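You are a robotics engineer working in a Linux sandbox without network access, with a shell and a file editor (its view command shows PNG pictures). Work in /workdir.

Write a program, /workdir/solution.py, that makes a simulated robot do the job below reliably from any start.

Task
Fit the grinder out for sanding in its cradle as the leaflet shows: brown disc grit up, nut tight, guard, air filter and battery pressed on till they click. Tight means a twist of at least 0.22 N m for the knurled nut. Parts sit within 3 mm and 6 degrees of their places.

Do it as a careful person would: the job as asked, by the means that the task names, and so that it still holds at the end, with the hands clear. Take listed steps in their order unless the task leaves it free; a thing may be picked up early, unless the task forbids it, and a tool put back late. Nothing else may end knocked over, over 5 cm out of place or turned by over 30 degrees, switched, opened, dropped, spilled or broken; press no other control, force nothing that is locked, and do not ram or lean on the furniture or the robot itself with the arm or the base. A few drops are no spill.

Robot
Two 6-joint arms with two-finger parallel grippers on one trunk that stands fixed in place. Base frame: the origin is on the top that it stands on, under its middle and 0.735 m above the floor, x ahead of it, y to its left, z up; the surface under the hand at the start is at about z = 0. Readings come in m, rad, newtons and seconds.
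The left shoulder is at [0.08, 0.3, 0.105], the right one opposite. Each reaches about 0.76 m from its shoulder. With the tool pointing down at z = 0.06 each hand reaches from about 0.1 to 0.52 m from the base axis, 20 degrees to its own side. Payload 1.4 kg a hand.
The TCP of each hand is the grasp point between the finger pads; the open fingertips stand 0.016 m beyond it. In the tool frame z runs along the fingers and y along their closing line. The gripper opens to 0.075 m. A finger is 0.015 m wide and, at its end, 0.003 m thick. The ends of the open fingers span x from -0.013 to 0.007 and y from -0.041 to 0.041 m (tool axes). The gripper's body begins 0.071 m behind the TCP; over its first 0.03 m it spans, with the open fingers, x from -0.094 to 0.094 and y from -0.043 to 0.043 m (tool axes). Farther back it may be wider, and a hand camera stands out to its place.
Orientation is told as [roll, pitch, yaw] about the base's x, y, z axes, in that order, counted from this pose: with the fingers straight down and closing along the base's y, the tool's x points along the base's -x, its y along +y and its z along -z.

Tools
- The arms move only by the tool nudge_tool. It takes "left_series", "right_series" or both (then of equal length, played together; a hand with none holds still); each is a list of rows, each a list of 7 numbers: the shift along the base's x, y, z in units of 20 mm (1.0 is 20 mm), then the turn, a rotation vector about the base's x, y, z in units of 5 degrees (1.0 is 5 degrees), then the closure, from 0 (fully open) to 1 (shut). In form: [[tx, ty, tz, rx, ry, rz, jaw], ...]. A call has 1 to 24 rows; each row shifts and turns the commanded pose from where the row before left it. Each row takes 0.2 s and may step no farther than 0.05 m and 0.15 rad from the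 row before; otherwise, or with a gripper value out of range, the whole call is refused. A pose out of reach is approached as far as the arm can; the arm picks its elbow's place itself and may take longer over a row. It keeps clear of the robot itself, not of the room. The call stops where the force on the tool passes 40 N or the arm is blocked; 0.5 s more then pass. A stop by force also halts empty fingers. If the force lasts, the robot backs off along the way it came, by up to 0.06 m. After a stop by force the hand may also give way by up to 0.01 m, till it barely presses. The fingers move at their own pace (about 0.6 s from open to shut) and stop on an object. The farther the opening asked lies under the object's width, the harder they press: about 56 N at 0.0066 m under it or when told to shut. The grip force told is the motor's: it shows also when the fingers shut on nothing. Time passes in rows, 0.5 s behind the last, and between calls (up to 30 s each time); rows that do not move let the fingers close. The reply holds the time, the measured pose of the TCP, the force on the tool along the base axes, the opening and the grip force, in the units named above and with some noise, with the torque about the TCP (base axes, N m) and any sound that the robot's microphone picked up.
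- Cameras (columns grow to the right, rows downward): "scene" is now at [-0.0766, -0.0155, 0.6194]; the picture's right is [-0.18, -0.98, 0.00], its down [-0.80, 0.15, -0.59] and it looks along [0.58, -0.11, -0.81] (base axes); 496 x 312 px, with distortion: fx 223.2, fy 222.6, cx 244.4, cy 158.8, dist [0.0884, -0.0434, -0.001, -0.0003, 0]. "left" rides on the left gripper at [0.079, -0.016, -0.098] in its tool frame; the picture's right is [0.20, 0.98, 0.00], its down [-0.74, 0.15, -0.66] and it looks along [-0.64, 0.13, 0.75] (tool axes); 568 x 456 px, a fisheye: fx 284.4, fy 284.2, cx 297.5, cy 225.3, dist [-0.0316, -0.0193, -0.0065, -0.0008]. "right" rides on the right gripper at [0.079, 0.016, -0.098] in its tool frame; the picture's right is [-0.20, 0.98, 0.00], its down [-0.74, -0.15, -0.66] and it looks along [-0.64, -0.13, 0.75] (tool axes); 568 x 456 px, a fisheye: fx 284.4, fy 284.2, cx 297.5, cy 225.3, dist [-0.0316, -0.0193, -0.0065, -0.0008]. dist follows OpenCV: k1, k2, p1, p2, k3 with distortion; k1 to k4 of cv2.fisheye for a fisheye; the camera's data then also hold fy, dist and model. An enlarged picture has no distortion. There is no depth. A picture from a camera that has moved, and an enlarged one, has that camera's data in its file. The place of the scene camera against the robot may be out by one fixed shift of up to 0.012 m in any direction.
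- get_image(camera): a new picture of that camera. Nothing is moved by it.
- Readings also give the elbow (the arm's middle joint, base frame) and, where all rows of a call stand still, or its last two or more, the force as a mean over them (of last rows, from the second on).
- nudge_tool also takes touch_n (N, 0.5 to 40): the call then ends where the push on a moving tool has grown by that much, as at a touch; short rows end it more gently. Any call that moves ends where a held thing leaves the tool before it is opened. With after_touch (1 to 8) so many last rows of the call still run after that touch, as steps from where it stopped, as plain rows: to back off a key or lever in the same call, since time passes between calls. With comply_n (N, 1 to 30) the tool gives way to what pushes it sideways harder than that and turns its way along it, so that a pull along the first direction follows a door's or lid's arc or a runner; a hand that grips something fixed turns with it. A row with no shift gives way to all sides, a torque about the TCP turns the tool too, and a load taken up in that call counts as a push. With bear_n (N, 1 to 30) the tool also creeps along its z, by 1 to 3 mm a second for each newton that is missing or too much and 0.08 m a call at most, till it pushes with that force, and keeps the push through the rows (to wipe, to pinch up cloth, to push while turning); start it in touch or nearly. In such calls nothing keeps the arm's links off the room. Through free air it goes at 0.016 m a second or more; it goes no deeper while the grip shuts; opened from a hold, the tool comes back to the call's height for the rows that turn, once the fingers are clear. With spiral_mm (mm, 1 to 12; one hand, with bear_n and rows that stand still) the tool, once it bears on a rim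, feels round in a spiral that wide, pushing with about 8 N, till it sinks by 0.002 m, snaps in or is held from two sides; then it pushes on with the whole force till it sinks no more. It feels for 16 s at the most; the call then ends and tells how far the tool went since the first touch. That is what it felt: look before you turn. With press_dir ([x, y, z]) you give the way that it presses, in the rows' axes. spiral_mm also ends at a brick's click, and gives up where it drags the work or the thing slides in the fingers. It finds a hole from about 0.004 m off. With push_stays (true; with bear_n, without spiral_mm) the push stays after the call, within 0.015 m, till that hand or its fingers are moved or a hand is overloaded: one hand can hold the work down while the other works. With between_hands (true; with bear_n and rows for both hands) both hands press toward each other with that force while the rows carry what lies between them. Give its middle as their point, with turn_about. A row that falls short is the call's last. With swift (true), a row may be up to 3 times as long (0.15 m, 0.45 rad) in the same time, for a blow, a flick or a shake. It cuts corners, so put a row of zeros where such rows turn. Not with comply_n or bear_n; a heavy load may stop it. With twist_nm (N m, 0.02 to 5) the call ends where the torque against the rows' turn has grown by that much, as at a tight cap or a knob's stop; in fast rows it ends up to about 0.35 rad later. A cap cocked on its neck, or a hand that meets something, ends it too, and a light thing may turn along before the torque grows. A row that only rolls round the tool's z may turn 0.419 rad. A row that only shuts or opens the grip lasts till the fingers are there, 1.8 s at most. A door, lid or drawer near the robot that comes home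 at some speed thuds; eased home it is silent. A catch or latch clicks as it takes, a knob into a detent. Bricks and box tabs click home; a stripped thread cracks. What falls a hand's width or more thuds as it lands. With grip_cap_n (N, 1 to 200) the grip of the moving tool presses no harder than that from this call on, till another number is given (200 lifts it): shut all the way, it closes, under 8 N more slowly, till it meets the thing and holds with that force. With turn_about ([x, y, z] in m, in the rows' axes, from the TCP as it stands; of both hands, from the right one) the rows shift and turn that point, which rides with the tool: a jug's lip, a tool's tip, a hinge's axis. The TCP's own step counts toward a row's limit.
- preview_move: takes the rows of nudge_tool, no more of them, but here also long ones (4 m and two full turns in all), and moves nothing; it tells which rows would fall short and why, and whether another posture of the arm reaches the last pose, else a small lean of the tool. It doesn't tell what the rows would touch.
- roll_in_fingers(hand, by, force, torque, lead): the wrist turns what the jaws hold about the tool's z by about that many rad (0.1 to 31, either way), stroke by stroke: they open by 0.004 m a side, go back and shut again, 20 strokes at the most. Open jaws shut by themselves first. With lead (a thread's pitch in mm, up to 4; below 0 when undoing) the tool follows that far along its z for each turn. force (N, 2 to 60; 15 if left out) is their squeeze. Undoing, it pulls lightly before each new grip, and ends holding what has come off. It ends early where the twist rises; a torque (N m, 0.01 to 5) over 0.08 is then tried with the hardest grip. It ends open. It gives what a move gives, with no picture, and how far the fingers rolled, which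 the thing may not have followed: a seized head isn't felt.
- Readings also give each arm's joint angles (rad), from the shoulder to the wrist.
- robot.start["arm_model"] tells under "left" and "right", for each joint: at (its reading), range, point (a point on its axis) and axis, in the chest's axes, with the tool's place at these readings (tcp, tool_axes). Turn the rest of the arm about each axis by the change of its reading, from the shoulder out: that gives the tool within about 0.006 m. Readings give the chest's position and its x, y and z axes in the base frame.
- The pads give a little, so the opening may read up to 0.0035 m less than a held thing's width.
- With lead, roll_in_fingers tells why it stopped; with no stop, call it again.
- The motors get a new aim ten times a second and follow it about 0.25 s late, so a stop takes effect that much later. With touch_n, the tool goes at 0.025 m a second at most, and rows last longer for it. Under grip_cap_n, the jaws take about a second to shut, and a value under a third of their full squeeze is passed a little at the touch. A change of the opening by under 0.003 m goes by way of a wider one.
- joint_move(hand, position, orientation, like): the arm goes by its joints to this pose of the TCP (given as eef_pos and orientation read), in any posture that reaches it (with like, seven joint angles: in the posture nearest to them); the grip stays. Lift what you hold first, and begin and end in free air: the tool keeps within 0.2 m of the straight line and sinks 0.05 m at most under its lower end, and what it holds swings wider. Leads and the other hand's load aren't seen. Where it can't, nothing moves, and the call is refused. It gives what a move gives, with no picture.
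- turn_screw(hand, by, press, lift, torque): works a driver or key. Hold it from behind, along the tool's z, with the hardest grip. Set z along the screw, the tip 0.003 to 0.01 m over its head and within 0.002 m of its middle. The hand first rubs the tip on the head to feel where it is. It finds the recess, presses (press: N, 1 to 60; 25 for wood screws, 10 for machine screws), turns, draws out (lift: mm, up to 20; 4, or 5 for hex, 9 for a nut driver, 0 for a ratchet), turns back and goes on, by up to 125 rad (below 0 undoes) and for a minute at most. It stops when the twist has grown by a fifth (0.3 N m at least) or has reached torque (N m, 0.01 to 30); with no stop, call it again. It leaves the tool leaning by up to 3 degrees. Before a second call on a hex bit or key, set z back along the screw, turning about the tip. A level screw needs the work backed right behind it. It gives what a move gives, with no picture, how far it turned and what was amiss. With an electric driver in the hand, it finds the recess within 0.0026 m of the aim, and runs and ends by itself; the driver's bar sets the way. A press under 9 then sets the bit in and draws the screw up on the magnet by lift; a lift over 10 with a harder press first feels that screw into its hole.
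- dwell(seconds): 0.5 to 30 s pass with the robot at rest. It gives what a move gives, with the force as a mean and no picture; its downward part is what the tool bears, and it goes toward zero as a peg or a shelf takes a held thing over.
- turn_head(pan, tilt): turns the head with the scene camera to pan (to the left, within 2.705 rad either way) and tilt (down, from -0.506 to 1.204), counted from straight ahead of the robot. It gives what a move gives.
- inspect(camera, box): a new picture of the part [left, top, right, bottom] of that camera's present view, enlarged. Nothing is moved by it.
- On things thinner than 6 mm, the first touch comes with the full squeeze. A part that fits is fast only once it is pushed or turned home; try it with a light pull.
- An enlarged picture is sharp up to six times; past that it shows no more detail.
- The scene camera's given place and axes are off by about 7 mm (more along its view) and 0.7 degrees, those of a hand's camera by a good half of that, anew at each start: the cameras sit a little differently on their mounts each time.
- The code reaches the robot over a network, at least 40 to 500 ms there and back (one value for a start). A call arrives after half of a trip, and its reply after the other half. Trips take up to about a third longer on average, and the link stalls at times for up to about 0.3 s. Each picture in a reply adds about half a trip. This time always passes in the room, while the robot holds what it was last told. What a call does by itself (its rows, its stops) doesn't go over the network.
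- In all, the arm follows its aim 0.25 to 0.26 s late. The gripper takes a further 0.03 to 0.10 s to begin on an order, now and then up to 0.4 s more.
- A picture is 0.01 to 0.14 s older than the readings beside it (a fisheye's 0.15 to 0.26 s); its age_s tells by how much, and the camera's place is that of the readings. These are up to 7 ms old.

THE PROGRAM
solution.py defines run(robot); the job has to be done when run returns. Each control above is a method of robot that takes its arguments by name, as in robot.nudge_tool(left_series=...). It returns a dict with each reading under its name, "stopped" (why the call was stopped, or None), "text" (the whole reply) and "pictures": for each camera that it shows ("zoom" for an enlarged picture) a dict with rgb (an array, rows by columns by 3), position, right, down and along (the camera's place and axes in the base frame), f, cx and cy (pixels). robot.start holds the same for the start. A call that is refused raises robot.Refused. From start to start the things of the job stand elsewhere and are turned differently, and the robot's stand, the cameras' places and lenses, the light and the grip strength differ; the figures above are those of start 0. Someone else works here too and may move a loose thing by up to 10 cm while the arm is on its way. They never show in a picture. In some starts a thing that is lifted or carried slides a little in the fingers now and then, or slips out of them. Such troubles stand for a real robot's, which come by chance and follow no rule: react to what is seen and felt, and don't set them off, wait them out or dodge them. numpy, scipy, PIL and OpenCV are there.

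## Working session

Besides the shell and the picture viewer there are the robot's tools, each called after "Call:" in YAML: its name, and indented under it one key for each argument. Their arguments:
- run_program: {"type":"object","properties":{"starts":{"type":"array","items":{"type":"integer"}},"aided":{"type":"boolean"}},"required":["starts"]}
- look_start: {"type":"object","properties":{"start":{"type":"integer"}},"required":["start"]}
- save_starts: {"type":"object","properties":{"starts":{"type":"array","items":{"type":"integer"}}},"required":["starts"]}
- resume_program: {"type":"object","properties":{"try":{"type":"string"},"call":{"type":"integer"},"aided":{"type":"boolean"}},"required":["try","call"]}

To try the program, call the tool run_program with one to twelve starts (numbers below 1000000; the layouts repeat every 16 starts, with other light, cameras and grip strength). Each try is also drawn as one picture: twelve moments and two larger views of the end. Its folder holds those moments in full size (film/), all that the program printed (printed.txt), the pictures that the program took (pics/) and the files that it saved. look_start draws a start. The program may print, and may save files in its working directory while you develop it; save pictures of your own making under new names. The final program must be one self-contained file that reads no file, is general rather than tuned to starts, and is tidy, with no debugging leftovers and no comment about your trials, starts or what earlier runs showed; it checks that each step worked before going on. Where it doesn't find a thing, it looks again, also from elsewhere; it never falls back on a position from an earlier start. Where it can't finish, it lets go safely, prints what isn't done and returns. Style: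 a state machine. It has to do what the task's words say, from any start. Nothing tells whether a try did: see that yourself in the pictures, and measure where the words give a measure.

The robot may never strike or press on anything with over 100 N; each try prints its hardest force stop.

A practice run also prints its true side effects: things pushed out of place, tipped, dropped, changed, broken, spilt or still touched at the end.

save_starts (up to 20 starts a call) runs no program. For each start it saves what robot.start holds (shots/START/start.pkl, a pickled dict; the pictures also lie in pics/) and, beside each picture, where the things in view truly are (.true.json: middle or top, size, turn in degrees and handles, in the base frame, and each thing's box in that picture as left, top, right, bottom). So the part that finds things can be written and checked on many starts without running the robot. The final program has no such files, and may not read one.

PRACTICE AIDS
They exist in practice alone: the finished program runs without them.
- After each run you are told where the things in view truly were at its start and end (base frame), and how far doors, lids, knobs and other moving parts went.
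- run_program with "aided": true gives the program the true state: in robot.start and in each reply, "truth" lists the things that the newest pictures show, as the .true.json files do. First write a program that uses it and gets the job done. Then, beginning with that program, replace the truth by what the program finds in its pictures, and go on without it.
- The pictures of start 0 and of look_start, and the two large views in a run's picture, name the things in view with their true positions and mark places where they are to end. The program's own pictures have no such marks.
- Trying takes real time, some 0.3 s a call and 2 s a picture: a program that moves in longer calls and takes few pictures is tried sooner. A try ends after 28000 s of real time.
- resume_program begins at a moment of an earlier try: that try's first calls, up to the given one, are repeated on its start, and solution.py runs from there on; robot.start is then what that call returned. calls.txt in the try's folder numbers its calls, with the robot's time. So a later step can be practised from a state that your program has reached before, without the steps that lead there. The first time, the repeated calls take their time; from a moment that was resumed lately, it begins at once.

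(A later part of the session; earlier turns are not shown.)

```bash
cd /workdir; cat src/70_eyes.py; cat dev/tail0.py dev/tail.py; cat s.sh q.sh p.sh
```

```text
# ---------------------------------------------------------------------------------------------------------------------
# Looking
# ---------------------------------------------------------------------------------------------------------------------

CELL = 0.006
TABLE = np.stack(np.meshgrid(np.arange(0.0, 0.66, CELL), np.arange(-0.72, 0.66, CELL), [0.0], indexing="ij"), -1)[:, :, 0]
BENCH = (TABLE[..., 0] > 0.11) | (np.abs(np.abs(TABLE[..., 1]) - 0.3) > 0.11)
WORK_AREA = BENCH & (np.abs(TABLE[..., 0] - 0.32) < 0.26) & (np.abs(TABLE[..., 1] + 0.05) < 0.6)
STAND_TOP = 0.06
LEAFLET_WIDTH = 0.44
FAIR_FIND, SURE_FIND = 0.83, 0.95
TILE = np.array([180, 113])


@dataclass
class Kind:
    shape: Shape
    level: float = 0.0
    symmetry: int = 1

    @property
    def yaws(self):
        return np.arange(0, 360 / self.symmetry, 10) * DEG if self.symmetry else np.zeros(1)


# In the order in which they are sought: what is found masks the places that it hides. Symmetry 0 means round.
KINDS = {
    "grinder": Kind(grinder_shape()),
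    "pad": Kind(pad_shape(), STAND_TOP, 0),
    "blue disc": Kind(disc_shape("blue"), STAND_TOP, 0),
    "disc": Kind(disc_shape("brown"), STAND_TOP, 0),
    "battery": Kind(battery_shape()),
    "guard": Kind(guard_shape()),
    "filter": Kind(filter_shape(), symmetry=2),
    "nut": Kind(nut_shape(), symmetry=0),
    "flange": Kind(flange_shape(), symmetry=0),
}


class Eyes:
    def __init__(self, robot, world):
        self.robot, self.world = robot, world
        self.lens = {}
        self.unseen = WORK_AREA.copy()

    def mount_hand_camera(self, side, reply):
        """Takes the camera's given place on the hand and corrects it by a picture of the fingers."""
        data = reply["pictures"][side]
        self.lens[side] = Picture(side, data)
        mount = inverse(tool_reading(reply, side)) @ camera_pose(data)
        self.world.put(side + " camera", mount, spread((2.5, 2.5, 6), 0.3), side)
        self.world.observe(self.lens[side], side)

    def mount_scene_camera(self):
        self.robot.turn_head(pan=0.0, tilt=0.95)
        data = self.robot.get_image(camera="scene")["pictures"]["scene"]
        self.lens["scene"] = Picture("scene", data)
        self.world.put("scene camera", camera_pose(data), spread((6, 6, 12), 0.6))

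    def whole(self, camera):
        return Picture(camera, self.robot.get_image(camera=camera)["pictures"][camera])

    def enlarged(self, camera, box):
        return Picture(camera, self.robot.inspect(camera=camera, box=[int(v) for v in box])["pictures"]["zoom"])

    def close_up(self, camera, points):
        """A picture of these points of the room, enlarged where that can be done."""
        lens, X = self.lens[camera], carry(inverse(self.world.eye(camera)), points)
        u = lens.project(X[lens.shows(X)])
        if len(u) < 0.3 * len(X):
            return self.whole(camera)
        middle, half = (u.min(0) + u.max(0)) / 2, np.ptp(u, axis=0) / 2
        if camera == "scene":
            half = max(*((half + 5) / lens.size), 1 / 12) * lens.size
            return self.enlarged(camera, np.r_[np.maximum(middle - half, 0), np.minimum(middle + half, lens.size)])
        half = max(half.max() + 14, 48)
        corners = np.clip(middle + half * np.array(lattice((-1, 1), (-1, 1))), 0, lens.size)
        if norm(corners - lens.centre, axis=1).max() > 0.97 * lens.focal[0]:
            return self.whole(camera)
        return self.enlarged(camera, np.r_[corners[0], corners[-1]])

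    def points_of(self, name):
        return carry(self.world.pose(name), self.world.shapes[name].skin)

    def share_in_view(self, camera, points, but=()):
        view = self.world.eye(camera)
        X = carry(inverse(view), points)
        return np.mean(self.lens[camera].shows(X) & ~self.world.hider(view, but, camera)(X))

    def in_view(self, picture, points):
        view = self.world.eye(picture.camera)
        X = carry(inverse(view), points.reshape(-1, 3))
        shown = picture.shows(X)
        shown[shown] = ~self.world.hider(view, own=picture.camera)(X[shown])
        if picture.camera in SIDES:
            shown &= X[:, 1] < 0.25 * X[:, 2]
        return X.reshape(points.shape), shown.reshape(points.shape[:-1])

    def scene_survey(self):
        """A sharp picture of those parts of the table that are unseen so far and now in the scene camera's view."""
        lens = self.lens["scene"]
        X, shown = self.in_view(lens, TABLE[self.unseen])
        if shown.sum() < 60:
            return None
        u = lens.project(X[shown])
        low, high = np.maximum(u.min(0) - (15, 35), 0), np.minimum(u.max(0) + 15, lens.size)
        counts = np.maximum(1, np.ceil((high - low - 8) / (TILE - 8))).astype(int)
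        corners = [np.minimum(corner, lens.size - TILE)
                   for corner in product(*(np.linspace(a, b, n) for a, b, n in zip(low, high - TILE, counts)))]
        wanted = [corner for corner in corners if ((u > corner) & (u < corner + TILE + 15)).all(1).sum() > 10]
        return Picture.joined([self.enlarged("scene", np.r_[corner, corner + TILE]) for corner in wanted or corners])

    def viewpoints(self, planner, points):
        """Sides and arm postures from which a hand's camera shows these points, the most telling first."""
        cells, views = points[::len(points) // 200 + 1], []
        for side, target in product(SIDES, cells[::len(cells) // 6 + 1]):
            tools = np.array([shift(*target) @ pointing(heading * DEG, tilt * DEG) @ shift(0.02, 0, -back)
                              for heading in range(0, 360, 30) for tilt, back in ((10, 0.15), (25, 0.18), (40, 0.21))])
            Q = joint_angles(side, tools)
            for q in Q[planner.clearance(side, Q, FULL_GAP, planner.obstacles()) > 0.02]:
                twin = self.world.copy()
                twin.joints[side] = q - twin.joint_error(side)
                X, shown = Eyes(None, twin).in_view(self.lens[side], cells)
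                views.append(((shown & self.sharp(self.lens[side], X)).mean(), side, q))
        return [(side, q) for share, side, q in sorted(views, key=lambda view: -view[0]) if share > 0]

    @staticmethod
    def sharp(picture, X):
        return norm(X, axis=-1) < 0.0016 * picture.focal[0]

    def search(self, picture, names):
        """Looks for these things all over the picture and adds those that it finds to the world."""
        X, shown = self.in_view(picture, TABLE[::3, ::3])
        if not shown.any():
            return
        colours = picture.colour_layers(X[shown])
        if "leaflet" not in self.world.shapes and picture.camera == "scene":
            self.find_leaflet(picture, colours["white"])
        for name in names:
            self.find(picture, colours, name)
        X, shown = self.in_view(picture, TABLE + 0.006 * EZ)
        self.unseen &= cv2.erode((shown & self.sharp(picture, X)).astype(np.uint8), np.ones((3, 3))) == 0
        self.drop_taken_cells()

    def lose(self, name):
        """The thing is not where it was thought to be: its surroundings count as unseen again."""
        self.unseen = WORK_AREA & (norm((TABLE - self.world.pose(name)[:3, 3])[..., :2], axis=2) < 0.13)
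        self.world.forget(name)

    def drop_taken_cells(self):
        """No part can have its middle right next to another thing's foot."""
        for name, shape in self.world.shapes.items():
            cells = carry(inverse(self.world.pose(name)), TABLE[self.unseen] + 0.005 * EZ)
            self.unseen[self.unseen] = shape.distance(cells, 0.02) > 0.012

    def find_leaflet(self, picture, white):
        """Its foot is the near edge of the large white patches at the back of the table."""
        X, shown = self.in_view(picture, TABLE)
        mask = (picture.value_at(white, picture.project(X)) > 0.5) & shown & (TABLE[..., 0] > 0.4)
        _, labels, sizes, _ = cv2.connectedComponentsWithStats(mask.astype(np.uint8))
        mask &= sizes[labels, cv2.CC_STAT_AREA] > 80
        columns = np.flatnonzero(mask.any(0))
        if len(columns) < 30:
            return
        edge = TABLE[mask.argmax(0)[columns], columns]
        yaw = min(np.arange(-20, 21) * DEG, key=lambda a: np.median(
            np.abs((depth := edge @ turn(2, a)[:3, 0]) - np.percentile(depth, 30))))
        depth, across = (edge @ turn(2, yaw)[:3, :2]).T
        front = np.percentile(depth, 30)
        across = across[np.abs(depth - front) < 0.03]
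        foot = turn(2, yaw) @ shift(front - CELL, (across.min() + across.max()) / 2)
        width = LEAFLET_WIDTH + abs(LEAFLET_WIDTH - np.ptp(across))
        self.world.add("leaflet", leaflet_shape(width / MM + 15), foot, spread(0.1, 0.1))

    def spots(self, picture, colours, kind):
        """The places at which the thing's colour patches, at its best yaw, stand out most."""
        shares = np.ones((len(kind.yaws), *TABLE.shape[:2]), np.float32)
        for colour, points in kind.shape.patches:
            share, heights = np.zeros_like(shares), (points[:, 2] / 0.015).round()
            for points_there in (points[heights == height] for height in set(heights)):
                X, shown = self.in_view(picture, TABLE + (kind.level + points_there[:, 2].mean()) * EZ)
                layer = picture.value_at(colours[colour], picture.project(X)) * (shown & BENCH)
                layer = np.pad(cv2.GaussianBlur(layer, (0, 0), 0.7), 40)
                for k, yaw in enumerate(kind.yaws):
                    for i, j in 40 + (carry(turn(2, yaw), points_there)[:, :2] / CELL).round().astype(int):
                        share[k] += layer[i:i + len(TABLE), j:j + TABLE.shape[1]] / len(points)
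            shares *= (share + 0.05) ** (1 / len(kind.shape.patches))
        share = shares.max(0)
        share -= cv2.GaussianBlur(share, (0, 0), 1.2 * min(kind.shape.reach, 0.06) / CELL)
        peaks = np.argwhere((share == cv2.dilate(share, np.ones((7, 7)))) & (share > 0.1))
        return [TABLE[i, j] for i, j in sorted(peaks, key=lambda peak: -share[tuple(peak)])[:4 if kind.symmetry else 15]]

    @staticmethod
    def colour_shares(picture, colours, shape, T, hidden, steps):
        """For each colour patch of a shape at pose T in the camera's frame and each shift, the share that shows."""
        shares = []
        for colour, patch in shape.patches:
            patch = patch[~hidden(carry(T, patch))]
            X = carry(T, patch + steps[:, None])
            shares.append(picture.value_at(colours[colour], picture.project(X)).sum(1) / max(1, len(patch)))
        return np.array(shares)

    def lays(self, picture, colours, kind, spot):
        """The few poses near a spot that best explain colours and edges."""
        view = self.world.eye(picture.camera)
        hidden = self.world.hider(view, own=picture.camera)
        steps = np.array(lattice(*[np.linspace(-0.014, 0.014, 15)] * 2, [0.0]))
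        scores, poses = np.zeros(len(kind.yaws)), [None] * len(kind.yaws)
        for k, yaw in enumerate(kind.yaws):
            T = shift(*spot[:2], kind.level) @ turn(2, yaw)
            u, normals, rates = picture.edges_of(kind.shape, inverse(view) @ T, hidden, most=120)
            if len(u) < 25:
                continue
            blur = 2.5 if 0.002 * norm(rates[:, :, :2], axis=1).mean() < 5 else 4.0
            edges = picture.edge_match(u + np.einsum("nai,ki->kna", rates[:, :, :3], steps), normals, blur)
            shares = self.colour_shares(picture, colours, kind.shape, inverse(view) @ T, hidden, steps)
            score = np.where(shares[0] > 0.3, edges + 0.3 * shares[0] + 0.15 * shares[1:].sum(0), 0)
            scores[k], poses[k] = score.max(), T @ shift(*steps[score.argmax()])
        peaks = (scores >= np.max([np.roll(scores, k) for k in (-2, -1, 1, 2)], 0)) & (scores > 0.75 * scores.max())
        return [poses[k] for k in np.argsort(-scores) if peaks[k]][:3]

    def rate(self, picture, colours, name, T):
        """How well the thing fits the picture from this pose on; zero if it does not."""
        world, shape = self.world.copy(), KINDS[name].shape
        world.put_seen(picture.camera, name, shape, T)
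        fit = world.observe(picture, name)
        T = world.relative(name, picture.camera + " camera")[0]
        whole = picture.edges_of(shape, T, lambda X: np.zeros(len(X), bool))[0]
        hidden = world.hider(world.eye(picture.camera), (name,), picture.camera)
        shares = self.colour_shares(picture, colours, shape, T, hidden, np.zeros((1, 3)))[:, 0]
        if fit.quality < GOOD_FIT or fit.count < 0.45 * len(whole) or shares[0] < 0.3:
            return 0.0
        return fit.quality + 0.3 * shares.mean()

    def find(self, picture, colours, name):
        world, kind, best = self.world, KINDS[name], (0.0, None)
        world.forget(name)
        for spot in self.spots(picture, colours, kind):
            if best[0] < SURE_FIND:
                rated = [(self.rate(picture, colours, name, T), T) for T in self.lays(picture, colours, kind, spot)]
                best = max([best, *rated], key=lambda pair: pair[0])
        if best[0] < FAIR_FIND:
            return
        world.put_seen(picture.camera, name, kind.shape, best[1])
        world.observe(picture, name)
        if name == "grinder":
            world.loosen(name, spread((0, 0, 0.2), (0.7, 0.2, 0)))
            world.add("cradle", cradle_shape(), np.eye(4), spread((6, 1.5, 0.3), (0.5, 0.3, 0.6)), name)
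            world.observe(picture, "cradle")
            world.attach("cradle", None)
        elif kind.level:
            world.add(name + " stand", stand_shape(), shift(z=-kind.level), spread((1, 1, 0.1), 0.1), name)
            world.attach(name + " stand", None)



# ======================================= development harness =======================================
import pickle, time, os, sys, traceback
np.set_printoptions(precision=1, suppress=True, linewidth=200)
class Logged:
    def __init__(s, robot):
        s._r, s.log, s.start, s.Refused, s.n, s.truth = robot, [], robot.start, robot.Refused, 0, {}
        s._add('start', {}, robot.start)
    def _add(s, name, kw, r):
        d = {k: v for k, v in r.items()}
        d['pictures'] = {c: dict(p) for c, p in r.get('pictures', {}).items()}
        s.log.append((name, kw, d))
        for t in r.get('truth') or []: s.truth[t['name']] = t
    def __getattr__(s, name):
        def call(**kw):
            r = getattr(s._r, name)(**kw); s.n += 1; s._add(name, kw, r)
            return r
        return call
    def save(s):
        pickle.dump(s.log, open('log.pkl', 'wb'))
TN={'guard':'black guard','flange':'steel flange','nut':'knurled nut','pad':'red backing pad','disc':'brown sanding disc','blue disc':'blue sanding disc','filter':'orange air filter','battery':'battery pack','grinder':'cordless grinder'}
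DEV={'stop':None,'resume':None,'only':None,'script':None}
_J=[None,None]; _T0=time.time()
def say(*a): print(f"[{_J[1].n:3d} {time.time()-_T0:4.0f}s]",*a,flush=True)
def _overlay(W,pic,name,q):
    if not hasattr(pic,'im'): pic.im=pic.rgb.copy(); pic.n=_J[1].n; pic.k=0
    T=W.relative(name,pic.camera+' camera')[0]
    u=pic.edges_of(W.shape(name),T,W.hider(W.eye(pic.camera),(name,),pic.camera))[0]
    for p in u: cv2.circle(pic.im,tuple(int(round(v*16)) for v in p),10,(0,255,0) if q>=FAIR_FIT else (255,0,255),-1,cv2.LINE_AA,4)
    pic.k+=1; cv2.putText(pic.im,f"{pic.n} {name} {q:.2f}",(3,13*pic.k),0,0.45,(255,255,0),1)
    os.makedirs('ov',exist_ok=True); cv2.imwrite(f"ov/{pic.n:03d}.jpg",pic.im[...,::-1])
def _wrap_fit(m):
    f0=getattr(World,m)
    def f(W,pic,name,*a,**k):
        if W is not _J[0].world: return f0(W,pic,name,*a,**k)
        c=pic.camera+' camera'; before=W.relative(name,c)[0]; fit=f0(W,pic,name,*a,**k); d=to_twist(inverse(before)@W.relative(name,c)[0])
        say(f"    {m} {pic.camera} {name} q{fit.quality:.2f} n{fit.count} d",d[:3]*1000,d[3:]/DEG); _overlay(W,pic,name,fit.quality)
        return fit
    setattr(World,m,f)
for _m in('observe','track'): _wrap_fit(_m)
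def status():
    J,R=_J; o=''
    if J.to_do and J.name in J.world.shapes and 'grinder' in J.world.shapes:
        T,H=J.world.relative(J.name,'grinder'); sd=np.sqrt(np.diag(H@J.world.covariance@H.T))
        if norm(J.off_seat()[:2])<0.03: o+=f" off {J.off_seat()*1000} sd {sd[:3]*1000} lean {lean_of(T)/DEG:.1f} yaw {yaw_of(T)/DEG:.1f}"
    if J.to_do:
        t=R.truth.get(TN[J.name])
        if t: o+=f" TRUE {np.array(t['centre'])*1000} z{t['foot_top_z'][0]*1000:.0f} tilt {t['tilt']} yaw {t['yaw']}"
    return o+f" gap {J.world.gap[J.side]*1000:.1f} F {np.array(J.arms.reply[J.side+'_force'])}"
def _wrap(cls,m,show):
    f0=getattr(cls,m)
    def f(s,*a,**k):
        r=f0(s,*a,**k); show(s,a,k,r); return r
    f.__name__=m
    setattr(cls,m,f)
_wrap(Job,'look_at_seat',lambda s,a,k,r: say('  seat',status()))
_wrap(Job,'verify',lambda s,a,k,r: say('  verified'))
def _played(s,a,k,r):
    txt=[l for l in s.reply['text'].split('\n') if not l.startswith(('left_','right_','clock','chest','head','left joints','right joints'))]
    if r or txt: say('  PLAY',r,txt)
_wrap(Arms,'play',_played)
def checkpoint(state):
    J,R=_J; W=J.world; os.makedirs('cp',exist_ok=True)
    take=J.take and dict(vars(J.take),grip=vars(J.take.grip))
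    d=dict(state=state,world={k:v for k,v in vars(W).items() if k!='shapes'},shapes=list(W.shapes),gr=(W.shapes['grinder'].samples,W.shapes['grinder'].solids) if 'grinder' in W.shapes else None,leaf=W.shapes['leaflet'].high[1]*2000 if 'leaflet' in W.shapes else 0,
      arms={k:v for k,v in vars(J.arms).items() if k not in('robot','world','reply')},unseen=J.eyes.unseen,lens={c:dict(rgb=np.zeros_like(p.rgb),f=p.focal[0],fy=p.focal[1],cx=p.centre[0],cy=p.centre[1],model=p.model,dist=p.dist) for c,p in J.eyes.lens.items()},
      job={k:v for k,v in vars(J).items() if k not in('world','arms','eyes','planner','chooser','take','tried')},take=take,n=R.n,truth=R.truth)
    import gzip; pickle.dump(d,gzip.open(f'cp/{R.n:03d}.gz','wb'))
def restore(blob):
    import gzip,base64
    J,R=_J; d=pickle.loads(gzip.decompress(base64.b64decode(blob))); W=J.world; W.__dict__.update(d['world'])
    W.shapes={n:KINDS[n].shape if n in KINDS else cradle_shape() if n=='cradle' else leaflet_shape(d['leaf']) if n=='leaflet' else stand_shape() for n in d['shapes']}
    if d.get('gr'): g=Shape(); g.samples,g.solids=d['gr']; W.shapes['grinder']=g.finish()
    J.arms.__dict__.update(d['arms']); J.eyes.unseen=d['unseen']; J.eyes.lens={c:Picture(c,p) for c,p in d['lens'].items()}
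    J.__dict__.update(d['job']); R.n=d['n']; R.truth=d['truth']
    if d['take']: J.take=Take(**dict(d['take'],grip=Grip(**d['take']['grip'])))
    return d['state']
def run(robot):
    R=Logged(robot); 
    if DEV['resume']:
        class A0: start=dict(robot.start)
        if 'left_eef_pos' not in robot.start: R.start=dict({s+k:v for s in SIDES for k,v in(('_eef_pos',[.4,0,.1]),('_orientation',[0,0,0]),('_finger_gap',0.07),('_force',[0,0,0]))},text='')
    J=Job(R); _J[:]=J,R
    if DEV['only']: J.to_do=list(DEV['only'])
    state=getattr(J,restore(DEV['resume'])) if DEV['resume'] else J.survey
    try:
        if DEV['script']: state=DEV['script'](J,state)
        while state:
            checkpoint(state.__name__)
            say('==',state.__name__,J.to_do[:1],J.side,status() if J.to_do else '')
            if DEV['stop'] and DEV['stop'](J,state.__name__): break
            try: state=state()
            except Setback as e: say('SETBACK',e); state=J.recover(e)
    finally: R.save()
_wrap(Job,'is_on_seat',lambda s,a,k,r: say('  on_seat',a,r,status()))
_wrap(Job,'twist',lambda s,a,k,r: say(f"  twist {r:.2f} raw {s.arms.reply[s.side+'_wrist_torque'][2]:.2f} hand",(inverse(s.world.pose('grinder'))@s.world.pose(s.side)@inverse(s.take.grip.tool))[:3,3]*1000,status()))
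_wrap(Job,'close_in',lambda s,a,k,r: say('  take',s.side,'direct' if s.take.direct else 'shift',f'{s.take.score:.2f} miss',(inverse(s.take.tool(s.world.pose(s.name)))@s.world.pose(s.side))[:3,3]*1000))
_wrap(Arms,'settle',lambda s,a,k,r: say('  settle miss',(s.world.pose(a[0])-a[1])[:3,3]*1000))
def _lost(J,s):
    if J.setbacks>=DEV.get("setbacks",99): J.setbacks=MOST_SETBACKS
    J.nf=getattr(J,'nf',0)+1 if s=='take_stock' and J.name not in J.world.shapes else getattr(J,'nf',0) if s=='find' else 0
    return J.nf>3
DEV['stop']=_lost
def _gave(J):
    say('GIVE UP',J.name)
    if J.holder in SIDES or 'skip' not in DEV: return _g0(J)
    J.to_do.pop(0); J.tried=[]; J.shifts=J.setbacks=0; return J.find if J.to_do else J.finish
_g0=Job.give_up; _gave.__name__='give_up'; Job.give_up=_gave
def _screw(J):
    if J.turns>DEV.get('turns',99): J.let_go(); J.to_do.pop(0); J.tried=[]; J.shifts=J.setbacks=0; return J.find
    return _s0(J)
_s0=Job.screw; _screw.__name__='screw'; Job.screw=_screw
_wrap(Arms,'renew_aim',lambda s,a,k,r: 'joint_move'==_J[1].log[-1][0] and say('  renewed',_J[1].log[-1][1],s.reply['text'].split('\n')[-1],s.reply[a[0]+'_eef_pos'],s.reply[a[0]+'_orientation']))
#!/bin/sh
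# s.sh RUN: only the notable events
grep -h "SETBACK\|PLAY\|GIVE\|verified\|Traceback\|Error\|== drag\|== set_aside\|  take \|== take_stock\|Not done\|fitted out" /workdir/runs/$1*/printed.txt | sed -e 's/  */ /g' -e 's/\[ /[/g' -e 's/ F \[.*//' -e 's/; the commanded.*//' -e 's/ sd \[[^]]*\]//' | grep -v "PLAY None ..heard: snap..$" | cut -c1-${2:-150}
#!/bin/sh
# q.sh RUN from to: compact
/workdir/p.sh $1 ${2:-0} ${3:-9999} 300 | grep -v "track\|observe\|^Setback" | sed -e 's/ F \[.*//' -e "s/\['\([a-z]*\)'\]/\1/" -e 's/np.float64(\(0\.[0-9]\{4\}\)[0-9]*)/\1/' | awk '/== (find|approach|close_in|grasp|lift|align|insert|press|release|verify|screw)/{print $1,$2,$4,$5,$6; next} {print}' | cut -c1-${4:-135}
#!/bin/sh
# p.sh RUN [from to]: short view of a run's prints
f=$(ls -d /workdir/runs/$1* | head -1)/printed.txt
sed -e 's/ sd \[[^]]*\]//' -e 's/  */ /g' -e 's/\[ /[/g' $f | awk -v a=${2:-0} -v b=${3:-99999} '{n=$1; gsub(/\[/,"",n); if (n+0>=a && n+0<=b || n+0==0) print}' | cut -c1-${4:-170}
```

```bash
cd /workdir; ./p.sh 031 60 135 150 | grep -v "settle miss" | head -120
```

```text
[0 0s] == survey ['guard'] left TRUE [168. -156. 27.] z0 tilt 0 yaw 80.0 gap 75.2 F [-0.2 -0.1 -1.1]
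[0 0s] observe left left q0.85 n102 d [-3.7 1.3 5.7] [0.2 0.1 -0.2]
[0 1s] observe right right q0.81 n101 d [-2.8 0.7 5.8] [0.3 0.2 -0. ]
Setback: the guard is no longer where it was.
[62 196s] track right grinder q0.77 n279 d [0.2 2.7 1.8] [0.2 0.3 -0.4]
[62 196s] track right guard q0.75 n99 d [-0. 0.1 0.1] [0.1 0.1 -0.1]
[63 197s] track scene grinder q0.78 n130 d [0.1 -0. 0.2] [-0. -0. -0.]
[63 197s] track scene guard q0.78 n176 d [0. -0.4 -0.1] [-0. -0.1 0.2]
[63 197s] seat off [-3.5 -1.1 29.9] lean 0.6 yaw 0.6 TRUE [358. 82. 162.] z134 tilt 1 yaw -89.0 gap 2.9 F [3.9 6.7 2.9]
[66 203s] track right grinder q0.80 n265 d [-0.5 0.2 0.6] [0.1 0.1 -0.1]
[66 203s] track right guard q0.73 n99 d [-0. 0.1 0. ] [0. 0.1 -0.1]
[66 203s] seat off [-0.2 0.6 24.2] lean 0.3 yaw -0.3 TRUE [360. 78. 156.] z128 tilt 0 yaw -90.0 gap 2.9 F [4.4 7.1 2.8]
[66 203s] == insert ['guard'] right off [-0.2 0.6 24.2] lean 0.3 yaw -0.3 TRUE [360. 78. 156.] z128 tilt 0 yaw -90.0 gap 2.9 F [4.4 7.1 2.8]
[68 208s] track right grinder q0.78 n288 d [-1.4 -1.7 0.4] [0.1 -0. 0.3]
[68 208s] track right guard q0.74 n99 d [-0. -0. 0.] [0. 0.1 -0. ]
[69 209s] track scene grinder q0.77 n177 d [0.1 -0.1 0.1] [-0. 0. -0.]
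[69 209s] track scene guard q0.76 n157 d [0.3 -0.7 -0.2] [-0.2 -0.1 0.3]
[69 209s] seat off [-0.4 -0.2 6.7] lean 0.4 yaw -0.1 TRUE [360. 78. 138.] z111 tilt 0 yaw -90.0 gap 2.9 F [2.4 3.6 -0.5]
[71 212s] track right grinder q0.77 n280 d [0.2 -0.2 0.7] [0.1 -0. 0. ]
[71 212s] track right guard q0.74 n99 d [-0.1 0.1 0.1] [0.1 0.1 -0.1]
[72 213s] track scene grinder q0.73 n195 d [0. -0.1 0.1] [0. 0. -0.]
[72 213s] track scene guard q0.75 n158 d [0.1 -0.3 -0.1] [-0. -0.1 0.2]
[72 213s] seat off [-0.4 0.9 1.4] lean 0.4 yaw -0.1 TRUE [360. 78. 133.] z105 tilt 0 yaw -90.0 gap 2.9 F [4.3 5.5 1.6]
[72 213s] == press ['guard'] right off [-0.4 0.9 1.4] lean 0.4 yaw -0.1 TRUE [360. 78. 133.] z105 tilt 0 yaw -90.0 gap 2.9 F [4.3 5.5 1.6]
[73 215s] PLAY None ['heard: snap']
[74 216s] == release ['guard'] right off [-0.7 0. 0.1] lean 0.4 yaw 0.0 TRUE [359. 79. 132.] z104 tilt 0 yaw -90.0 gap 3.0 F [4. 4.5 2.1]
[77 221s] == verify ['guard'] right off [-0.7 0. 0.1] lean 0.4 yaw 0.0 TRUE [360. 79. 132.] z105 tilt 0 yaw -90.0 gap 17.2 F [-4.3 -6.1 -5. ]
[79 224s] track scene grinder q0.74 n236 d [-0. -0.1 0.1] [-0. 0. -0.]
[79 224s] track scene guard q0.77 n202 d [-0.2 -0.2 0.7] [-0.3 -0.1 0.2]
[79 224s] on_seat ('scene', 0.1049) True off [-0.2 -0.2 0.7] lean 0.3 yaw 0.2 TRUE [360. 79. 132.] z105 tilt 0 yaw -90.0 gap 17.2 F [1.1 1. -1.7]
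[79 224s] verified
[79 224s] == find ['flange'] right TRUE [451. 125. 4.] z0 tilt 0 yaw -169.0 gap 17.2 F [1.1 1. -1.7]
[79 224s] == approach ['flange'] right TRUE [451. 125. 4.] z0 tilt 0 yaw -169.0 gap 17.2 F [1.1 1. -1.7]
[81 245s] observe left grinder q0.73 n151 d [0.7 -0.7 0.4] [0. -0.1 -0.3]
[81 245s] observe left pad q0.85 n107 d [-0.3 -0.5 -1.5] [-0.4 -0.2 0.1]
[81 245s] observe left disc q0.73 n39 d [0.7 0.4 1. ] [0.3 -0.2 0. ]
[81 245s] observe left nut q0.74 n131 d [-1.1 -0. -0.1] [-0. 0.1 -0.4]
[81 245s] track left flange q0.00 n0 d [0. 0. 0.] [0. 0. 0.]
[81 245s] SETBACK the steel flange is no longer where it was
Setback: the steel flange is no longer where it was.
[81 245s] == take_stock ['flange'] left TRUE [451. 125. 4.] z0 tilt 0 yaw -169.0 gap 0.0 F [1. -1.1 2.6]
[84 250s] == find ['flange'] left TRUE [451. 125. 4.] z0 tilt 0 yaw -169.0 gap 6.1 F [7.6 -3.1 1.9]
[88 259s] observe left grinder q0.69 n356 d [1.7 -2.2 0.2] [-0.4 0.2 -0.2]
[88 259s] observe left cradle q0.72 n293 d [0.3 -0.4 -0.1] [-0.2 -0.1 -0.2]
[88 259s] observe left disc q0.80 n85 d [0.5 0.9 0.7] [-0. -0. -0.1]
[88 259s] observe left battery q0.60 n137 d [-0.5 -0.5 0.4] [-0.1 -0. -0.2]
[88 259s] observe left nut q0.69 n123 d [-0.2 -0.1 -0.4] [0.1 0.1 -0.2]
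[88 261s] observe left flange q0.61 n71 d [0.9 -0.6 -0. ] [0. 0. 1.4]
[88 262s] == approach ['flange'] left TRUE [451. 125. 4.] z0 tilt 0 yaw -169.0 gap 74.9 F [-9.1 -0.3 -5.2]
[90 284s] observe left grinder q0.67 n225 d [0. 1.4 0.2] [0.1 -0.1 0.1]
[90 284s] observe left cradle q0.63 n186 d [1. -0.1 -0.3] [-0.1 -0.2 0.2]
[90 284s] observe left disc q0.77 n84 d [0.3 -0.3 0.4] [0.2 -0. -0.1]
[90 284s] observe left nut q0.67 n83 d [-0.4 -0.5 0.1] [-0.1 0.1 -0.2]
[90 284s] observe left flange q0.67 n108 d [-0.8 -0.5 -0.6] [-0. 0.1 1.1]
[90 285s] track left flange q0.69 n108 d [-0.2 -0. -0.1] [-0. 0. 1.5]
[90 285s] == close_in ['flange'] left TRUE [451. 125. 4.] z0 tilt 0 yaw -169.0 gap 0.0 F [-0.1 0.8 2.2]
[92 288s] track left flange q0.74 n107 d [0.2 -0.4 0.7] [-0.1 -0.2 -0.8]
[94 292s] take left shift 0.57 miss [-0.6 0.8 -3.5]
[94 292s] == drag ['flange'] left TRUE [451. 125. 4.] z0 tilt 0 yaw -169.0 gap 0.0 F [0.7 1.9 5.8]
[98 302s] == approach ['flange'] left TRUE [470. 141. 4.] z0 tilt 0 yaw -171.0 gap 0.0 F [1.2 -1.7 -3.2]
[100 308s] observe left grinder q0.66 n243 d [-0.3 -1.8 1. ] [-0.4 -0.1 0.1]
[100 308s] observe left cradle q0.69 n318 d [0.1 0.4 0. ] [0. -0.3 -0.1]
[100 308s] observe left disc q0.78 n70 d [0.8 0.8 0.2] [0. 0.1 -0.1]
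[100 309s] observe left battery q0.63 n153 d [1. 0.2 1.6] [-0.1 -0.1 0.2]
[100 309s] observe left filter q0.81 n126 d [-0.3 -0. -0.8] [-0.1 0.1 -0.1]
[100 309s] observe left nut q0.57 n122 d [0.1 0.2 -0.6] [0.1 0.1 0.2]
[100 309s] observe left flange q0.75 n106 d [-13.2 -13.4 -0. ] [-0. 0. -0.3]
[100 309s] track left flange q0.74 n107 d [-0. -0. -0.] [-0. 0. -0.2]
[100 309s] SETBACK the steel flange has less room than it seemed
Setback: the steel flange has less room than it seemed.
[100 309s] == take_stock ['flange'] left TRUE [470. 141. 4.] z0 tilt 0 yaw -171.0 gap 54.1 F [-8.9 1.3 -2.6]
[103 316s] == find ['flange'] left TRUE [470. 141. 4.] z0 tilt 0 yaw -171.0 gap 59.1 F [9.5 -3.3 3.3]
[103 316s] == approach ['flange'] left TRUE [470. 141. 4.] z0 tilt 0 yaw -171.0 gap 59.1 F [9.5 -3.3 3.3]
[106 328s] observe left pad q0.85 n57 d [-0.5 -0.8 -0.3] [0. 0.1 -0.4]
[106 328s] observe left disc q0.79 n67 d [1.1 0.1 1. ] [0.2 -0.3 0.2]
[106 328s] observe left nut q0.79 n53 d [-0.5 1.5 -1.4] [0.2 0.1 -0. ]
[106 328s] observe left flange q0.84 n27 d [-0.3 -0.6 -0.6] [-0.1 0.1 0.4]
[106 328s] track left flange q0.81 n28 d [-0.1 -0.1 -0.1] [-0. 0. 0.2]
[106 328s] == close_in ['flange'] left TRUE [470. 141. 4.] z0 tilt 0 yaw -171.0 gap 54.4 F [0. 1. 1.7]
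[108 332s] track left flange q0.00 n0 d [0. 0. 0.] [0. 0. 0.]
[108 332s] SETBACK the steel flange is no longer where it was
Setback: the steel flange is no longer where it was.
[108 332s] == take_stock ['flange'] left TRUE [470. 141. 4.] z0 tilt 0 yaw -171.0 gap 54.4 F [-0.3 0.7 1.9]
[110 336s] == find ['flange'] left TRUE [470. 141. 4.] z0 tilt 0 yaw -171.0 gap 59.2 F [-8.8 4.4 -2.8]
[115 347s] observe left grinder q0.63 n333 d [0.1 2.2 -1.3] [0.4 0.2 -0.1]
[115 347s] observe left cradle q0.71 n272 d [1.3 -0.7 -0.2] [-0.2 -0.1 0. ]
[115 348s] observe left disc q0.75 n104 d [-0.1 -0.1 0.5] [0.1 0. -0. ]
[115 348s] observe left battery q0.63 n140 d [-0.4 -0.2 -0.8] [0.1 0. -0.2]
[115 348s] observe left nut q0.71 n123 d [-0.1 -0.2 -0.2] [0.1 0. 0.1]
[118 359s] observe right grinder q0.64 n401 d [-0.5 -3.4 -1.6] [-0.2 -0.1 0.4]
[118 360s] observe right disc q0.78 n92 d [-0.2 0.3 0.6] [0.3 0.2 -0. ]
[118 360s] observe right filter q0.82 n76 d [-0. -0.7 -1.1] [-0. 0.1 -0. ]
[118 360s] observe right nut q0.61 n124 d [0.1 -0.2 -0.2] [-0.1 0.1 -0.4]
[118 361s] observe right flange q0.73 n111 d [1. 2.7 -0.1] [0. -0. -0.1]
[118 362s] == approach ['flange'] right TRUE [470. 141. 4.] z0 tilt 0 yaw -171.0 gap 74.9 F [1.2 -1.1 2.2]
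[121 372s] observe left grinder q0.68 n244 d [1.1 -0.5 1.1] [0. -0.1 0.1]
[121 372s] observe left cradle q0.65 n312 d [0.4 -0. -0.1] [-0. -0.1 -0.1]
[121 372s] observe left disc q0.84 n45 d [0.5 -0.1 -0.3] [-0.1 -0. -0.1]
[121 372s] observe left filter q0.83 n82 d [-0.1 -0.1 -0.2] [-0.1 0. -0. ]
[121 372s] observe left nut q0.67 n126 d [-0.1 0. -0.3] [0.2 0.1 0.2]
[121 373s] observe left flange q0.71 n109 d [0.3 1.5 -0.5] [-0. 0. -2.5]
[121 373s] track left flange q0.72 n108 d [-0. 0.1 -0. ] [-0. -0. -1.8]
[121 373s] SETBACK the steel flange has less room than it seemed
Setback: the steel flange has less room than it seemed.
[121 373s] == take_stock ['flange'] left TRUE [470. 141. 4.] z0 tilt 0 yaw -171.0 gap 54.1 F [1. -0.5 2.9]
[124 378s] == find ['flange'] left TRUE [470. 141. 4.] z0 tilt 0 yaw -171.0 gap 58.7 F [8. -1.9 2.8]
[124 378s] == approach ['flange'] left TRUE [470. 141. 4.] z0 tilt 0 yaw -171.0 gap 58.7 F [8. -1.9 2.8]
[126 383s] observe left grinder q0.58 n349 d [0.9 -0.6 -0.1] [-0.1 -0.1 -0.1]
[126 383s] observe left cradle q0.66 n351 d [0.4 -0.4 -0. ] [-0.1 -0.1 0. ]
[126 383s] observe left disc q0.82 n54 d [0.2 0.2 -0.2] [-0.1 0. -0. ]
[126 383s] observe left battery q0.60 n250 d [-0.1 -0.2 1. ] [-0.1 -0. 0.4]
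[126 383s] observe left filter q0.81 n127 d [-0.2 -0. -0.4] [-0.1 0.1 -0.1]
[126 383s] observe left nut q0.68 n122 d [0.2 0.2 -0.1] [0.1 0. 0.4]
[126 384s] observe left flange q0.70 n106 d [0.1 0.2 0. ] [-0. -0. -0.2]
[126 384s] track left flange q0.70 n106 d [0. 0.1 0. ] [-0. -0. -0.1]
[126 384s] == close_in ['flange'] left TRUE [470. 141. 4.] z0 tilt 0 yaw -171.0 gap 54.0 F [1.1 0.5 2.7]
[128 388s] track left flange q0.73 n108 d [-0.2 -0.7 1.2] [-0.2 -0. 0.1]
[130 394s] take left direct 0.53 miss [0.3 1.6 -1.7]
[130 394s] == grasp ['flange'] left TRUE [470. 141. 4.] z0 tilt 0 yaw -171.0 gap 54.0 F [1.4 1.8 4. ]
[131 396s] == lift ['flange'] left TRUE [473. 138. 4.] z0 tilt 1 yaw -177.0 gap 33.9 F [1.4 0.7 6.6]
```

```bash
cd /workdir; sed -n 95,365p src/20_shapes.py
```

```text
        return self.P + self.radius * np.where(outline[:, None], normal, mean), normal, facing, outline

    def hides(self, eye, X, slack=0.002):
        """Which of the points X lie behind this thing as seen from the eye."""
        length, sight = norm(X - eye, axis=1), unit(X - eye)
        hidden = norm(np.cross(sight, self.middle - eye), axis=1) < self.reach
        rate = sight[hidden] @ self.planes[:, :3].T
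        rate[np.abs(rate) < 1e-9] = 1e-9
        way = -(self.planes[:, :3] @ eye + self.planes[:, 3]) / rate
        enter = np.maximum.reduceat(np.where(rate < 0, way, -9), self.starts, 1)
        leave = np.minimum.reduceat(np.where(rate > 0, way, 9), self.starts, 1)
        hidden[hidden] = ((enter < leave) & (leave > 0) & (enter < length[hidden, None] - slack)).any(1)
        return hidden

    def distance(self, X, matters):
        """A lower bound of the points' distances from the thing; it is close where they are under matters."""
        distance = np.maximum(self.low - X, X - self.high).max(-1)
        near = distance < matters
        heights = X[near] @ self.planes[:, :3].T + self.planes[:, 3]
        distance[near] = np.maximum(distance[near], np.maximum.reduceat(heights, self.starts, 1).min(1))
        return distance


def lattice(*values):
    return list(product(*values))


def grinder_shape():
    """Origin under the spindle on the table, x toward the battery, y along the side handle."""
    s = Shape()
    s.rod((0, 0, 125), (0, 0, 161.5), 4.6)
    s.arc(4.4, 163.7, (0, 1))
    s.drum((4.7, 121), (4.7, 164))
    s.arc(8.8, 121.7, (0, 1))
    s.arc(20.1, 119.8, (0, 1), (1, 0), 1.9)
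    s.rod((0, 0, 100), (0, 0, 119), 22)
    s.arc(22, 98.6, (0, 1), (1, 0))
    s.drum((22, 98), (22, 121.5))
    head, motor, grip = (33.1, 33.0, 104.9, 16.3), (28.3, 46.8, 102.0, 22.7), (24.4, 49.6, 98.7, 16.0)

    def section(x, half, low, high, r):
        return [(x, side * (half - r + r * np.cos(a)), z + up * r * np.sin(a))
                for side in (-1, 1) for z, up in ((low + r, -1), (high - r, 1)) for a in np.arange(4) * np.pi / 6]

    for x, (half, low, high, r) in ((40.2, head), (115.4, motor)):
        s.line((x, r - half, high), (x, half - r, high), EZ)
        for side, span in ((1, (0, 90)), (-1, (90, 180))):
            s.line((x, side * half, low + r), (x, side * half, high - r), side * EY)
            s.arc(r, 0, (1, 0), span=span, at=(x, side * (half - r), high - r), axes=np.array([EY, EZ, EX]))
    for (x0, x1, (half, low, high, r)), side in product(((20, 50, head), (75, 115, motor), (132, 180, grip)), (-1, 1)):
        for z, up in ((low + r, -1), (high - r, 1)):
            s.line((x0, side * (half - r), z), (x1, side * (half - r), z), side * EY, up * EZ, r, OUTLINE)
    s.solid(section(-31, 12, 45, 85, 8) + section(-15, *head) + section(52, *head))
    s.solid(section(52, *head) + section(70, *motor))
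    s.solid(section(70, *motor) + section(116, *motor))
    s.solid(section(115, *grip) + section(190, *grip))
    s.solid(section(188, *grip) + section(206, 27, 30, 109, 6))
    s.box((205.6, -28.8, 28.3), (215.1, 28.8, 111.4), 1.4)
    for side in (-1, 1):
        s.box((215.1, side * 20.4, 33.3), (223.5, side * 29, 103.5), 0.5)
        s.box((220.4, side * 14.6, 33.3), (223.5, side * 20.4, 103.5), 0.5, skip=[(1, int(side > 0))])
        for x in (136.8 + 5.5 * slot + edge for slot in range(6) for edge in (0, 2.6)):
            s.line((x, side * 24.2, 60), (x, side * 24.2, 84), side * EY)
    s.box((70.4, -32.9, 67.9), (94.7, -22, 80.7), 1.5)
    s.rod((2, 70, 73.6), (2, 120, 73.6), 14.4)
    s.solid([(2 + 15 * x, y, 73.6 + 15 * z) for x, z, _ in circle(8) for y in (30, 135)])
    s.patch("purple", lattice(range(48, 112, 8), (-14, 0, 14), (88, 96)))
    s.patch("dark", lattice(range(125, 200, 10), (-10, 10), (70, 90)) + lattice([2], range(60, 130, 8), [74]))
    s.patch("grey", lattice((-12, 0, 12, 24), (-14, 0, 14), (80, 98)))
    return s.finish()


def cradle_shape():
    """In the frame of a grinder that lies in its place."""
    s, foot = Shape(4.0), [(2, 0)]
    s.box((-59.4, -60, 0), (235.5, 60, 13.3), 0.3)
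    s.box((-47.4, -29.1, 13.3), (-32.3, 29.1, 79.3), 0.3, skip=foot)
    s.box((-33.2, -33.9, 13.3), (11.8, 33.9, 38.3), 0.3, skip=foot)
    for side in (-1, 1):
        s.box((30.8, side * 34.8, 13.3), (56.2, side * 49.6, 83.9), 0.3, skip=foot)
        s.box((196.9, side * 30.5, 13.3), (218.3, side * 45.5, 78.9), 0.3, skip=foot)
        for x in (-47.4, 100.8):
            s.arc(3.6, 15.1, (0, 1), at=(x, side * 48.1, 0))
    return s.finish()


def guard_shape():
    """Origin in the middle of the ring's underside, x toward the shield."""
    s, half = Shape(), (-90, 90)
    s.arc(23, 14.7, (0, 1), (-1, 0), kind=OUTLINE)
    s.arc(23, 0, (0, -1), (-1, 0), kind=OUTLINE)
    s.arc(27.7, 14.7, (0, 1), (1, 0), kind=OUTLINE, span=(90, 270))
    s.arc(27.7, 0, (0, -1), (1, 0))
    s.rod((0, 0, 1), (0, 0, 13.7), 27.7)
    for R, z, first, second in ((58, 53.4, (0, 1), (1, 0)), (56, 53.4, (0, 1), (-1, 0)),
                                (58, 17.4, (1, -1), (1, 0)), (54.2, 13.6, (0, -1), (1, -1))):
        s.arc(R, z, first, second, kind=OUTLINE, span=half)
    s.rod((0, 0, 17.4), (0, 0, 52.4), 58, EX)
    for side in (-1, 1):
        s.line((0, side * 58, 17.4), (0, side * 58, 53.4), side * EY, -EX, kind=OUTLINE)
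        s.line((0, side * 56, 17.4), (0, side * 56, 53.4), -side * EY, -EX, kind=OUTLINE)
        s.line((0, side * 27.7, 14.7), (0, side * 53, 14.7), EZ, -EX, kind=OUTLINE)
        s.line((0, side * 27.7, 13.6), (0, side * 53, 13.6), -EZ, -EX, kind=OUTLINE)
    for radii, heights, first, last, count in (((23.3, 27.7), (0, 14.7), 0, 360, 12), ((27, 55), (13.4, 14.9), *half, 6),
                                               ((56.3, 58), (16, 53.4), *half, 12)):
        angles = np.linspace(first, last, count + 1) * DEG
        for pair in zip(angles, angles[1:]):
            s.solid([(r * np.cos(a), r * np.sin(a), z) for r, a, z in product(radii, pair, heights)])
    s.box((-35.9, -7.9, 0.8), (-27.3, 7.9, 14.4), 1.0, OUTLINE)
    s.patch("dark", np.vstack([R * circle(12, -80, 80) + z * EZ for R, z in ((57, 45), (57, 25), (40, 14))]))
    s.patch("orange", lattice((-33, -30), (-4, 0, 4), (7, 13)))
    return s.finish()


def flange_shape():
    s = Shape(2.0)
    s.arc(5.9, 7.6, (0, 1), (-1, 1))
    s.arc(18.7, 7.3, (0, 1), (1, 0), 0.3)
    s.arc(18.7, 0.3, (0, -1), (1, 0), 0.3)
    s.rod((0, 0, 0.3), (0, 0, 7.3), 19)
    s.drum((19, 0), (19, 7.6))
    s.patch("grey", np.vstack([R * circle(12) + 7.6 * EZ for R in (9, 15)]))
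    return s.finish()


def nut_shape():
    s = Shape(2.0)
    s.arc(5.4, 14, (0, 1), (-1, 0))
    s.arc(18.5, 14, (0, 1), (1, 1))
    s.arc(19.5, 11.5, (1, 1), (1, 0), kind=OUTLINE)
    s.arc(19.5, 2.9, (1, -1), (1, 0), kind=OUTLINE)
    s.arc(16.5, 0, (0, -1), (1, -0.6))
    s.rod((0, 0, 2.9), (0, 0, 11.5), 19.8)
    s.drum((16.3, 0), (19.5, 2.9), (19.5, 11.5), (18.3, 14))
    s.patch("gold", np.vstack([R * circle(12) + z * EZ for R, z in ((9, 14), (15, 14), (16, 6))]))
    return s.finish()


def pad_shape():
    s = Shape()
    s.arc(5, 18, (0, 1), (-1, 0))
    s.arc(49, 17.2, (0, 1), (1, 0), 0.8, OUTLINE)
    s.arc(49.8, 11.5, (0.2, -1), (1, 0))
    s.rod((0, 0, 11.5), (0, 0, 17), 49.8)
    s.arc(17, 0, (0, -1), (1, -0.3))
    s.arc(18.8, 4.7, (0.2, -1), (1, -0.3))
    s.drum((18.8, 4.7), (50, 11.5), (50, 18))
    s.drum((17, 0), (18.8, 4.7))
    s.patch("red", np.vstack([R * circle(16) + 17 * EZ for R in (20, 44)]))
    return s.finish()


def disc_shape(colour):
    s = Shape()
    s.arc(49.6, 0.5, (0.01, 1), (0.01, -1), 0.5)
    s.drum((50, 0), (50, 1))
    s.patch(colour, np.vstack([R * circle(16) + EZ for R in (20, 44)]))
    return s.finish()


def stand_shape():
    s = Shape()
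    s.rod((0, 0, 12), (0, 0, 58), 14.8)
    s.arc(25.1, 6.6, (0, 1), (1, 0), 1.0)
    s.arc(26.1, 0, (0, -1), (1, 0))
    for levels in (((26.1, 0), (26.1, 7.6)), ((15, 0), (15, 60)), ((4, 60), (4, 66))):
        s.drum(*levels)
    return s.finish()


def filter_shape():
    """Origin between its feet, x along the body that it straddles."""
    s = Shape()
    s.box((-20.9, -28.4, 40.4), (20.9, 28.4, 44.1), 1.3, OUTLINE)
    for side in (-1, 1):
        s.box((-20.9, side * 24.6, 0), (20.9, side * 28.4, 40.4), 1.3, OUTLINE, skip=[(2, 1)])
    s.patch("orange", lattice((-17, -6, 6, 17), (-25, -12, 0, 12, 25), [44]) + lattice((-18, 18), (-27, 27), (8, 25)))
    return s.finish()


def battery_shape():
    """Origin in its underside, x away from the tongue."""
    s = Shape()
    s.box((-16.6, -31.3, 0), (27.5, 31.3, 98.6), 4.8, OUTLINE)
    s.box((-25, -20.3, 5.4), (-21.1, 20.3, 74.6), 0.5, OUTLINE)
    s.box((-21.1, -14.1, 5.4), (-16.6, 14.1, 74.6), 0.5, OUTLINE)
    s.box((-12.7, -12.9, 98.1), (1.1, 12.9, 100.6), 0.6, OUTLINE)
    for side in (-1, 1):
        s.line((19.6, side * 31.3, 6), (19.6, side * 31.3, 90.6), side * EY)
    s.patch("dark", lattice((-11, 22), (-26, 26), (8, 35, 62, 90)) + lattice((8, 16), (-20, 0, 20), [98]))
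    s.patch("orange", lattice((-9, -3), (-8, 0, 8), [100]))
    return s.finish()


@lru_cache(maxsize=64)
def hand_shape(gap):
    """In the tool frame, with the fingers this many mm apart."""
    s, outlines = Shape(2.5), ((5.2, 3.1, 16), (6.7, 7.2, -13), (8.5, 19.9, -47.5))
    back = ((-5.8, 0.6, 16), (-19.6, 0.6, 0), (-57.6, 2.3, -48))
    for sign in (-1, 1):
        def at(x, y, z):
            return np.array([x, sign * (gap / 2 + y), z])

        inward, front = -sign * EY, [at(*p) for p in outlines]
        s.line(at(5.2, 0.6, 15), at(8.1, 0.6, -40), EX, inward, kind=OUTLINE)
        s.line(at(5.2, 0.6, 16), at(*back[0]), EZ, inward, kind=OUTLINE)
        s.line(at(5.2, 1.1, 16), at(5.2, 2.6, 16), EZ, EX, kind=OUTLINE)
        for k, (A, B) in enumerate(zip(front, front[1:])):
            s.line(A, B, EX, sign * np.cross(A - B, EX), kind=OUTLINE)
            s.line(at(*back[k]), at(*back[k + 1]), inward, EZ - 1.2 * EX, kind=OUTLINE)
        s.solid([at(x, y, z) for z, xs, thick in ((16, (-5.8, 5.2), 3.1), (0, (-19.6, 6), 5.4), (-13, (-30, 6.7), 7.2))
                 for x in xs for y in (0.4, thick)])
        s.solid([at(x, y, z) for z, xs, thick in ((-13, (-30, 6.7), 7.2), (-48, (-58, 8.5), 20), (-71, (-80, 9), 23))
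                 for x in xs for y in (0.4, thick)])
    s.block((-94, -45, -101), (12, 45, -68))
    return s.finish()


def row_of_balls(A, B, radius, count):
    return [(*p, radius) for p in np.linspace(A, B, count)]


# Balls (x, y, z, radius) that cover the links, by the index of their frames.
LINK_BALLS = {link: np.array(balls) * MM for link, balls in {
    1: row_of_balls((0, 0, 0), (0, 0, 264), 50, 7),
    2: row_of_balls((0, 0, 10), (50, 0, 60), 48, 2) + row_of_balls((90, 0, 60), (215, 0, 60), 40, 5),
    3: row_of_balls((0, -14, 0), (0, 14, 0), 36, 2) + row_of_balls((35, 0, 45), (74, 0, 65), 42, 2),
    4: row_of_balls((-15, 0, 0), (55, 0, 0), 34, 4),
}.items()}


def arm_balls(side, q):
    frames = link_frames(side, q)
    return np.vstack([np.c_[carry(frames[link], balls[:, :3]), balls[:, 3]] for link, balls in LINK_BALLS.items()])


@lru_cache(maxsize=64)
def hand_balls(side, gap):
    """Points on the fingers and balls that cover the rest of the hand and its camera, in the tool frame."""
    balls = []
    for sign, z in product((-1, 1), (16, 11, 5, -3, -13, -25, -37, -48, -60, -70)):
        front, back, thick = (np.interp(-z, (-16, 0, 13, 48, 71), values) for values in
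                              ((5.2, 6, 6.7, 8.5, 9), (-5.8, -19.6, -30, -60, -84), (3.1, 5.4, 7.2, 20, 23)))
        across = np.linspace(back, front, 2 if z > 5 else 3)
        balls += [(x, sign * (gap / 2 + y), z, 0) for x in across for y in (0, thick)]
    balls += [(x, y, -85, 19) for x in (-78, -52, -26, 0) for y in (-30, -10, 10, 30)]
    camera = (87, -17 * SIDES[side], -108)
    balls += row_of_balls((-10, 0, -127), camera, 13, 7) + [(*camera, 24)]
    return np.array(balls) * MM


def pillar_shape(radius, height):
    s = Shape()
    s.drum((radius, 0), (radius, height))
    return s.finish()


def arm_foot_shape():
    s = Shape()
    s.block((-50, -105, 0), (45, 105, 8))
    s.drum((45, 0), (45, 70))
    return s.finish()


def leaflet_shape(width):
    """Origin in the middle of its foot, x toward its back."""
    s = Shape()
    s.solid([(x, y, z) for x, z in ((0, 0), (0, 15), (85, 275), (200, 275), (200, 0)) for y in (-width / 2, width / 2)])
    return s.finish()
```

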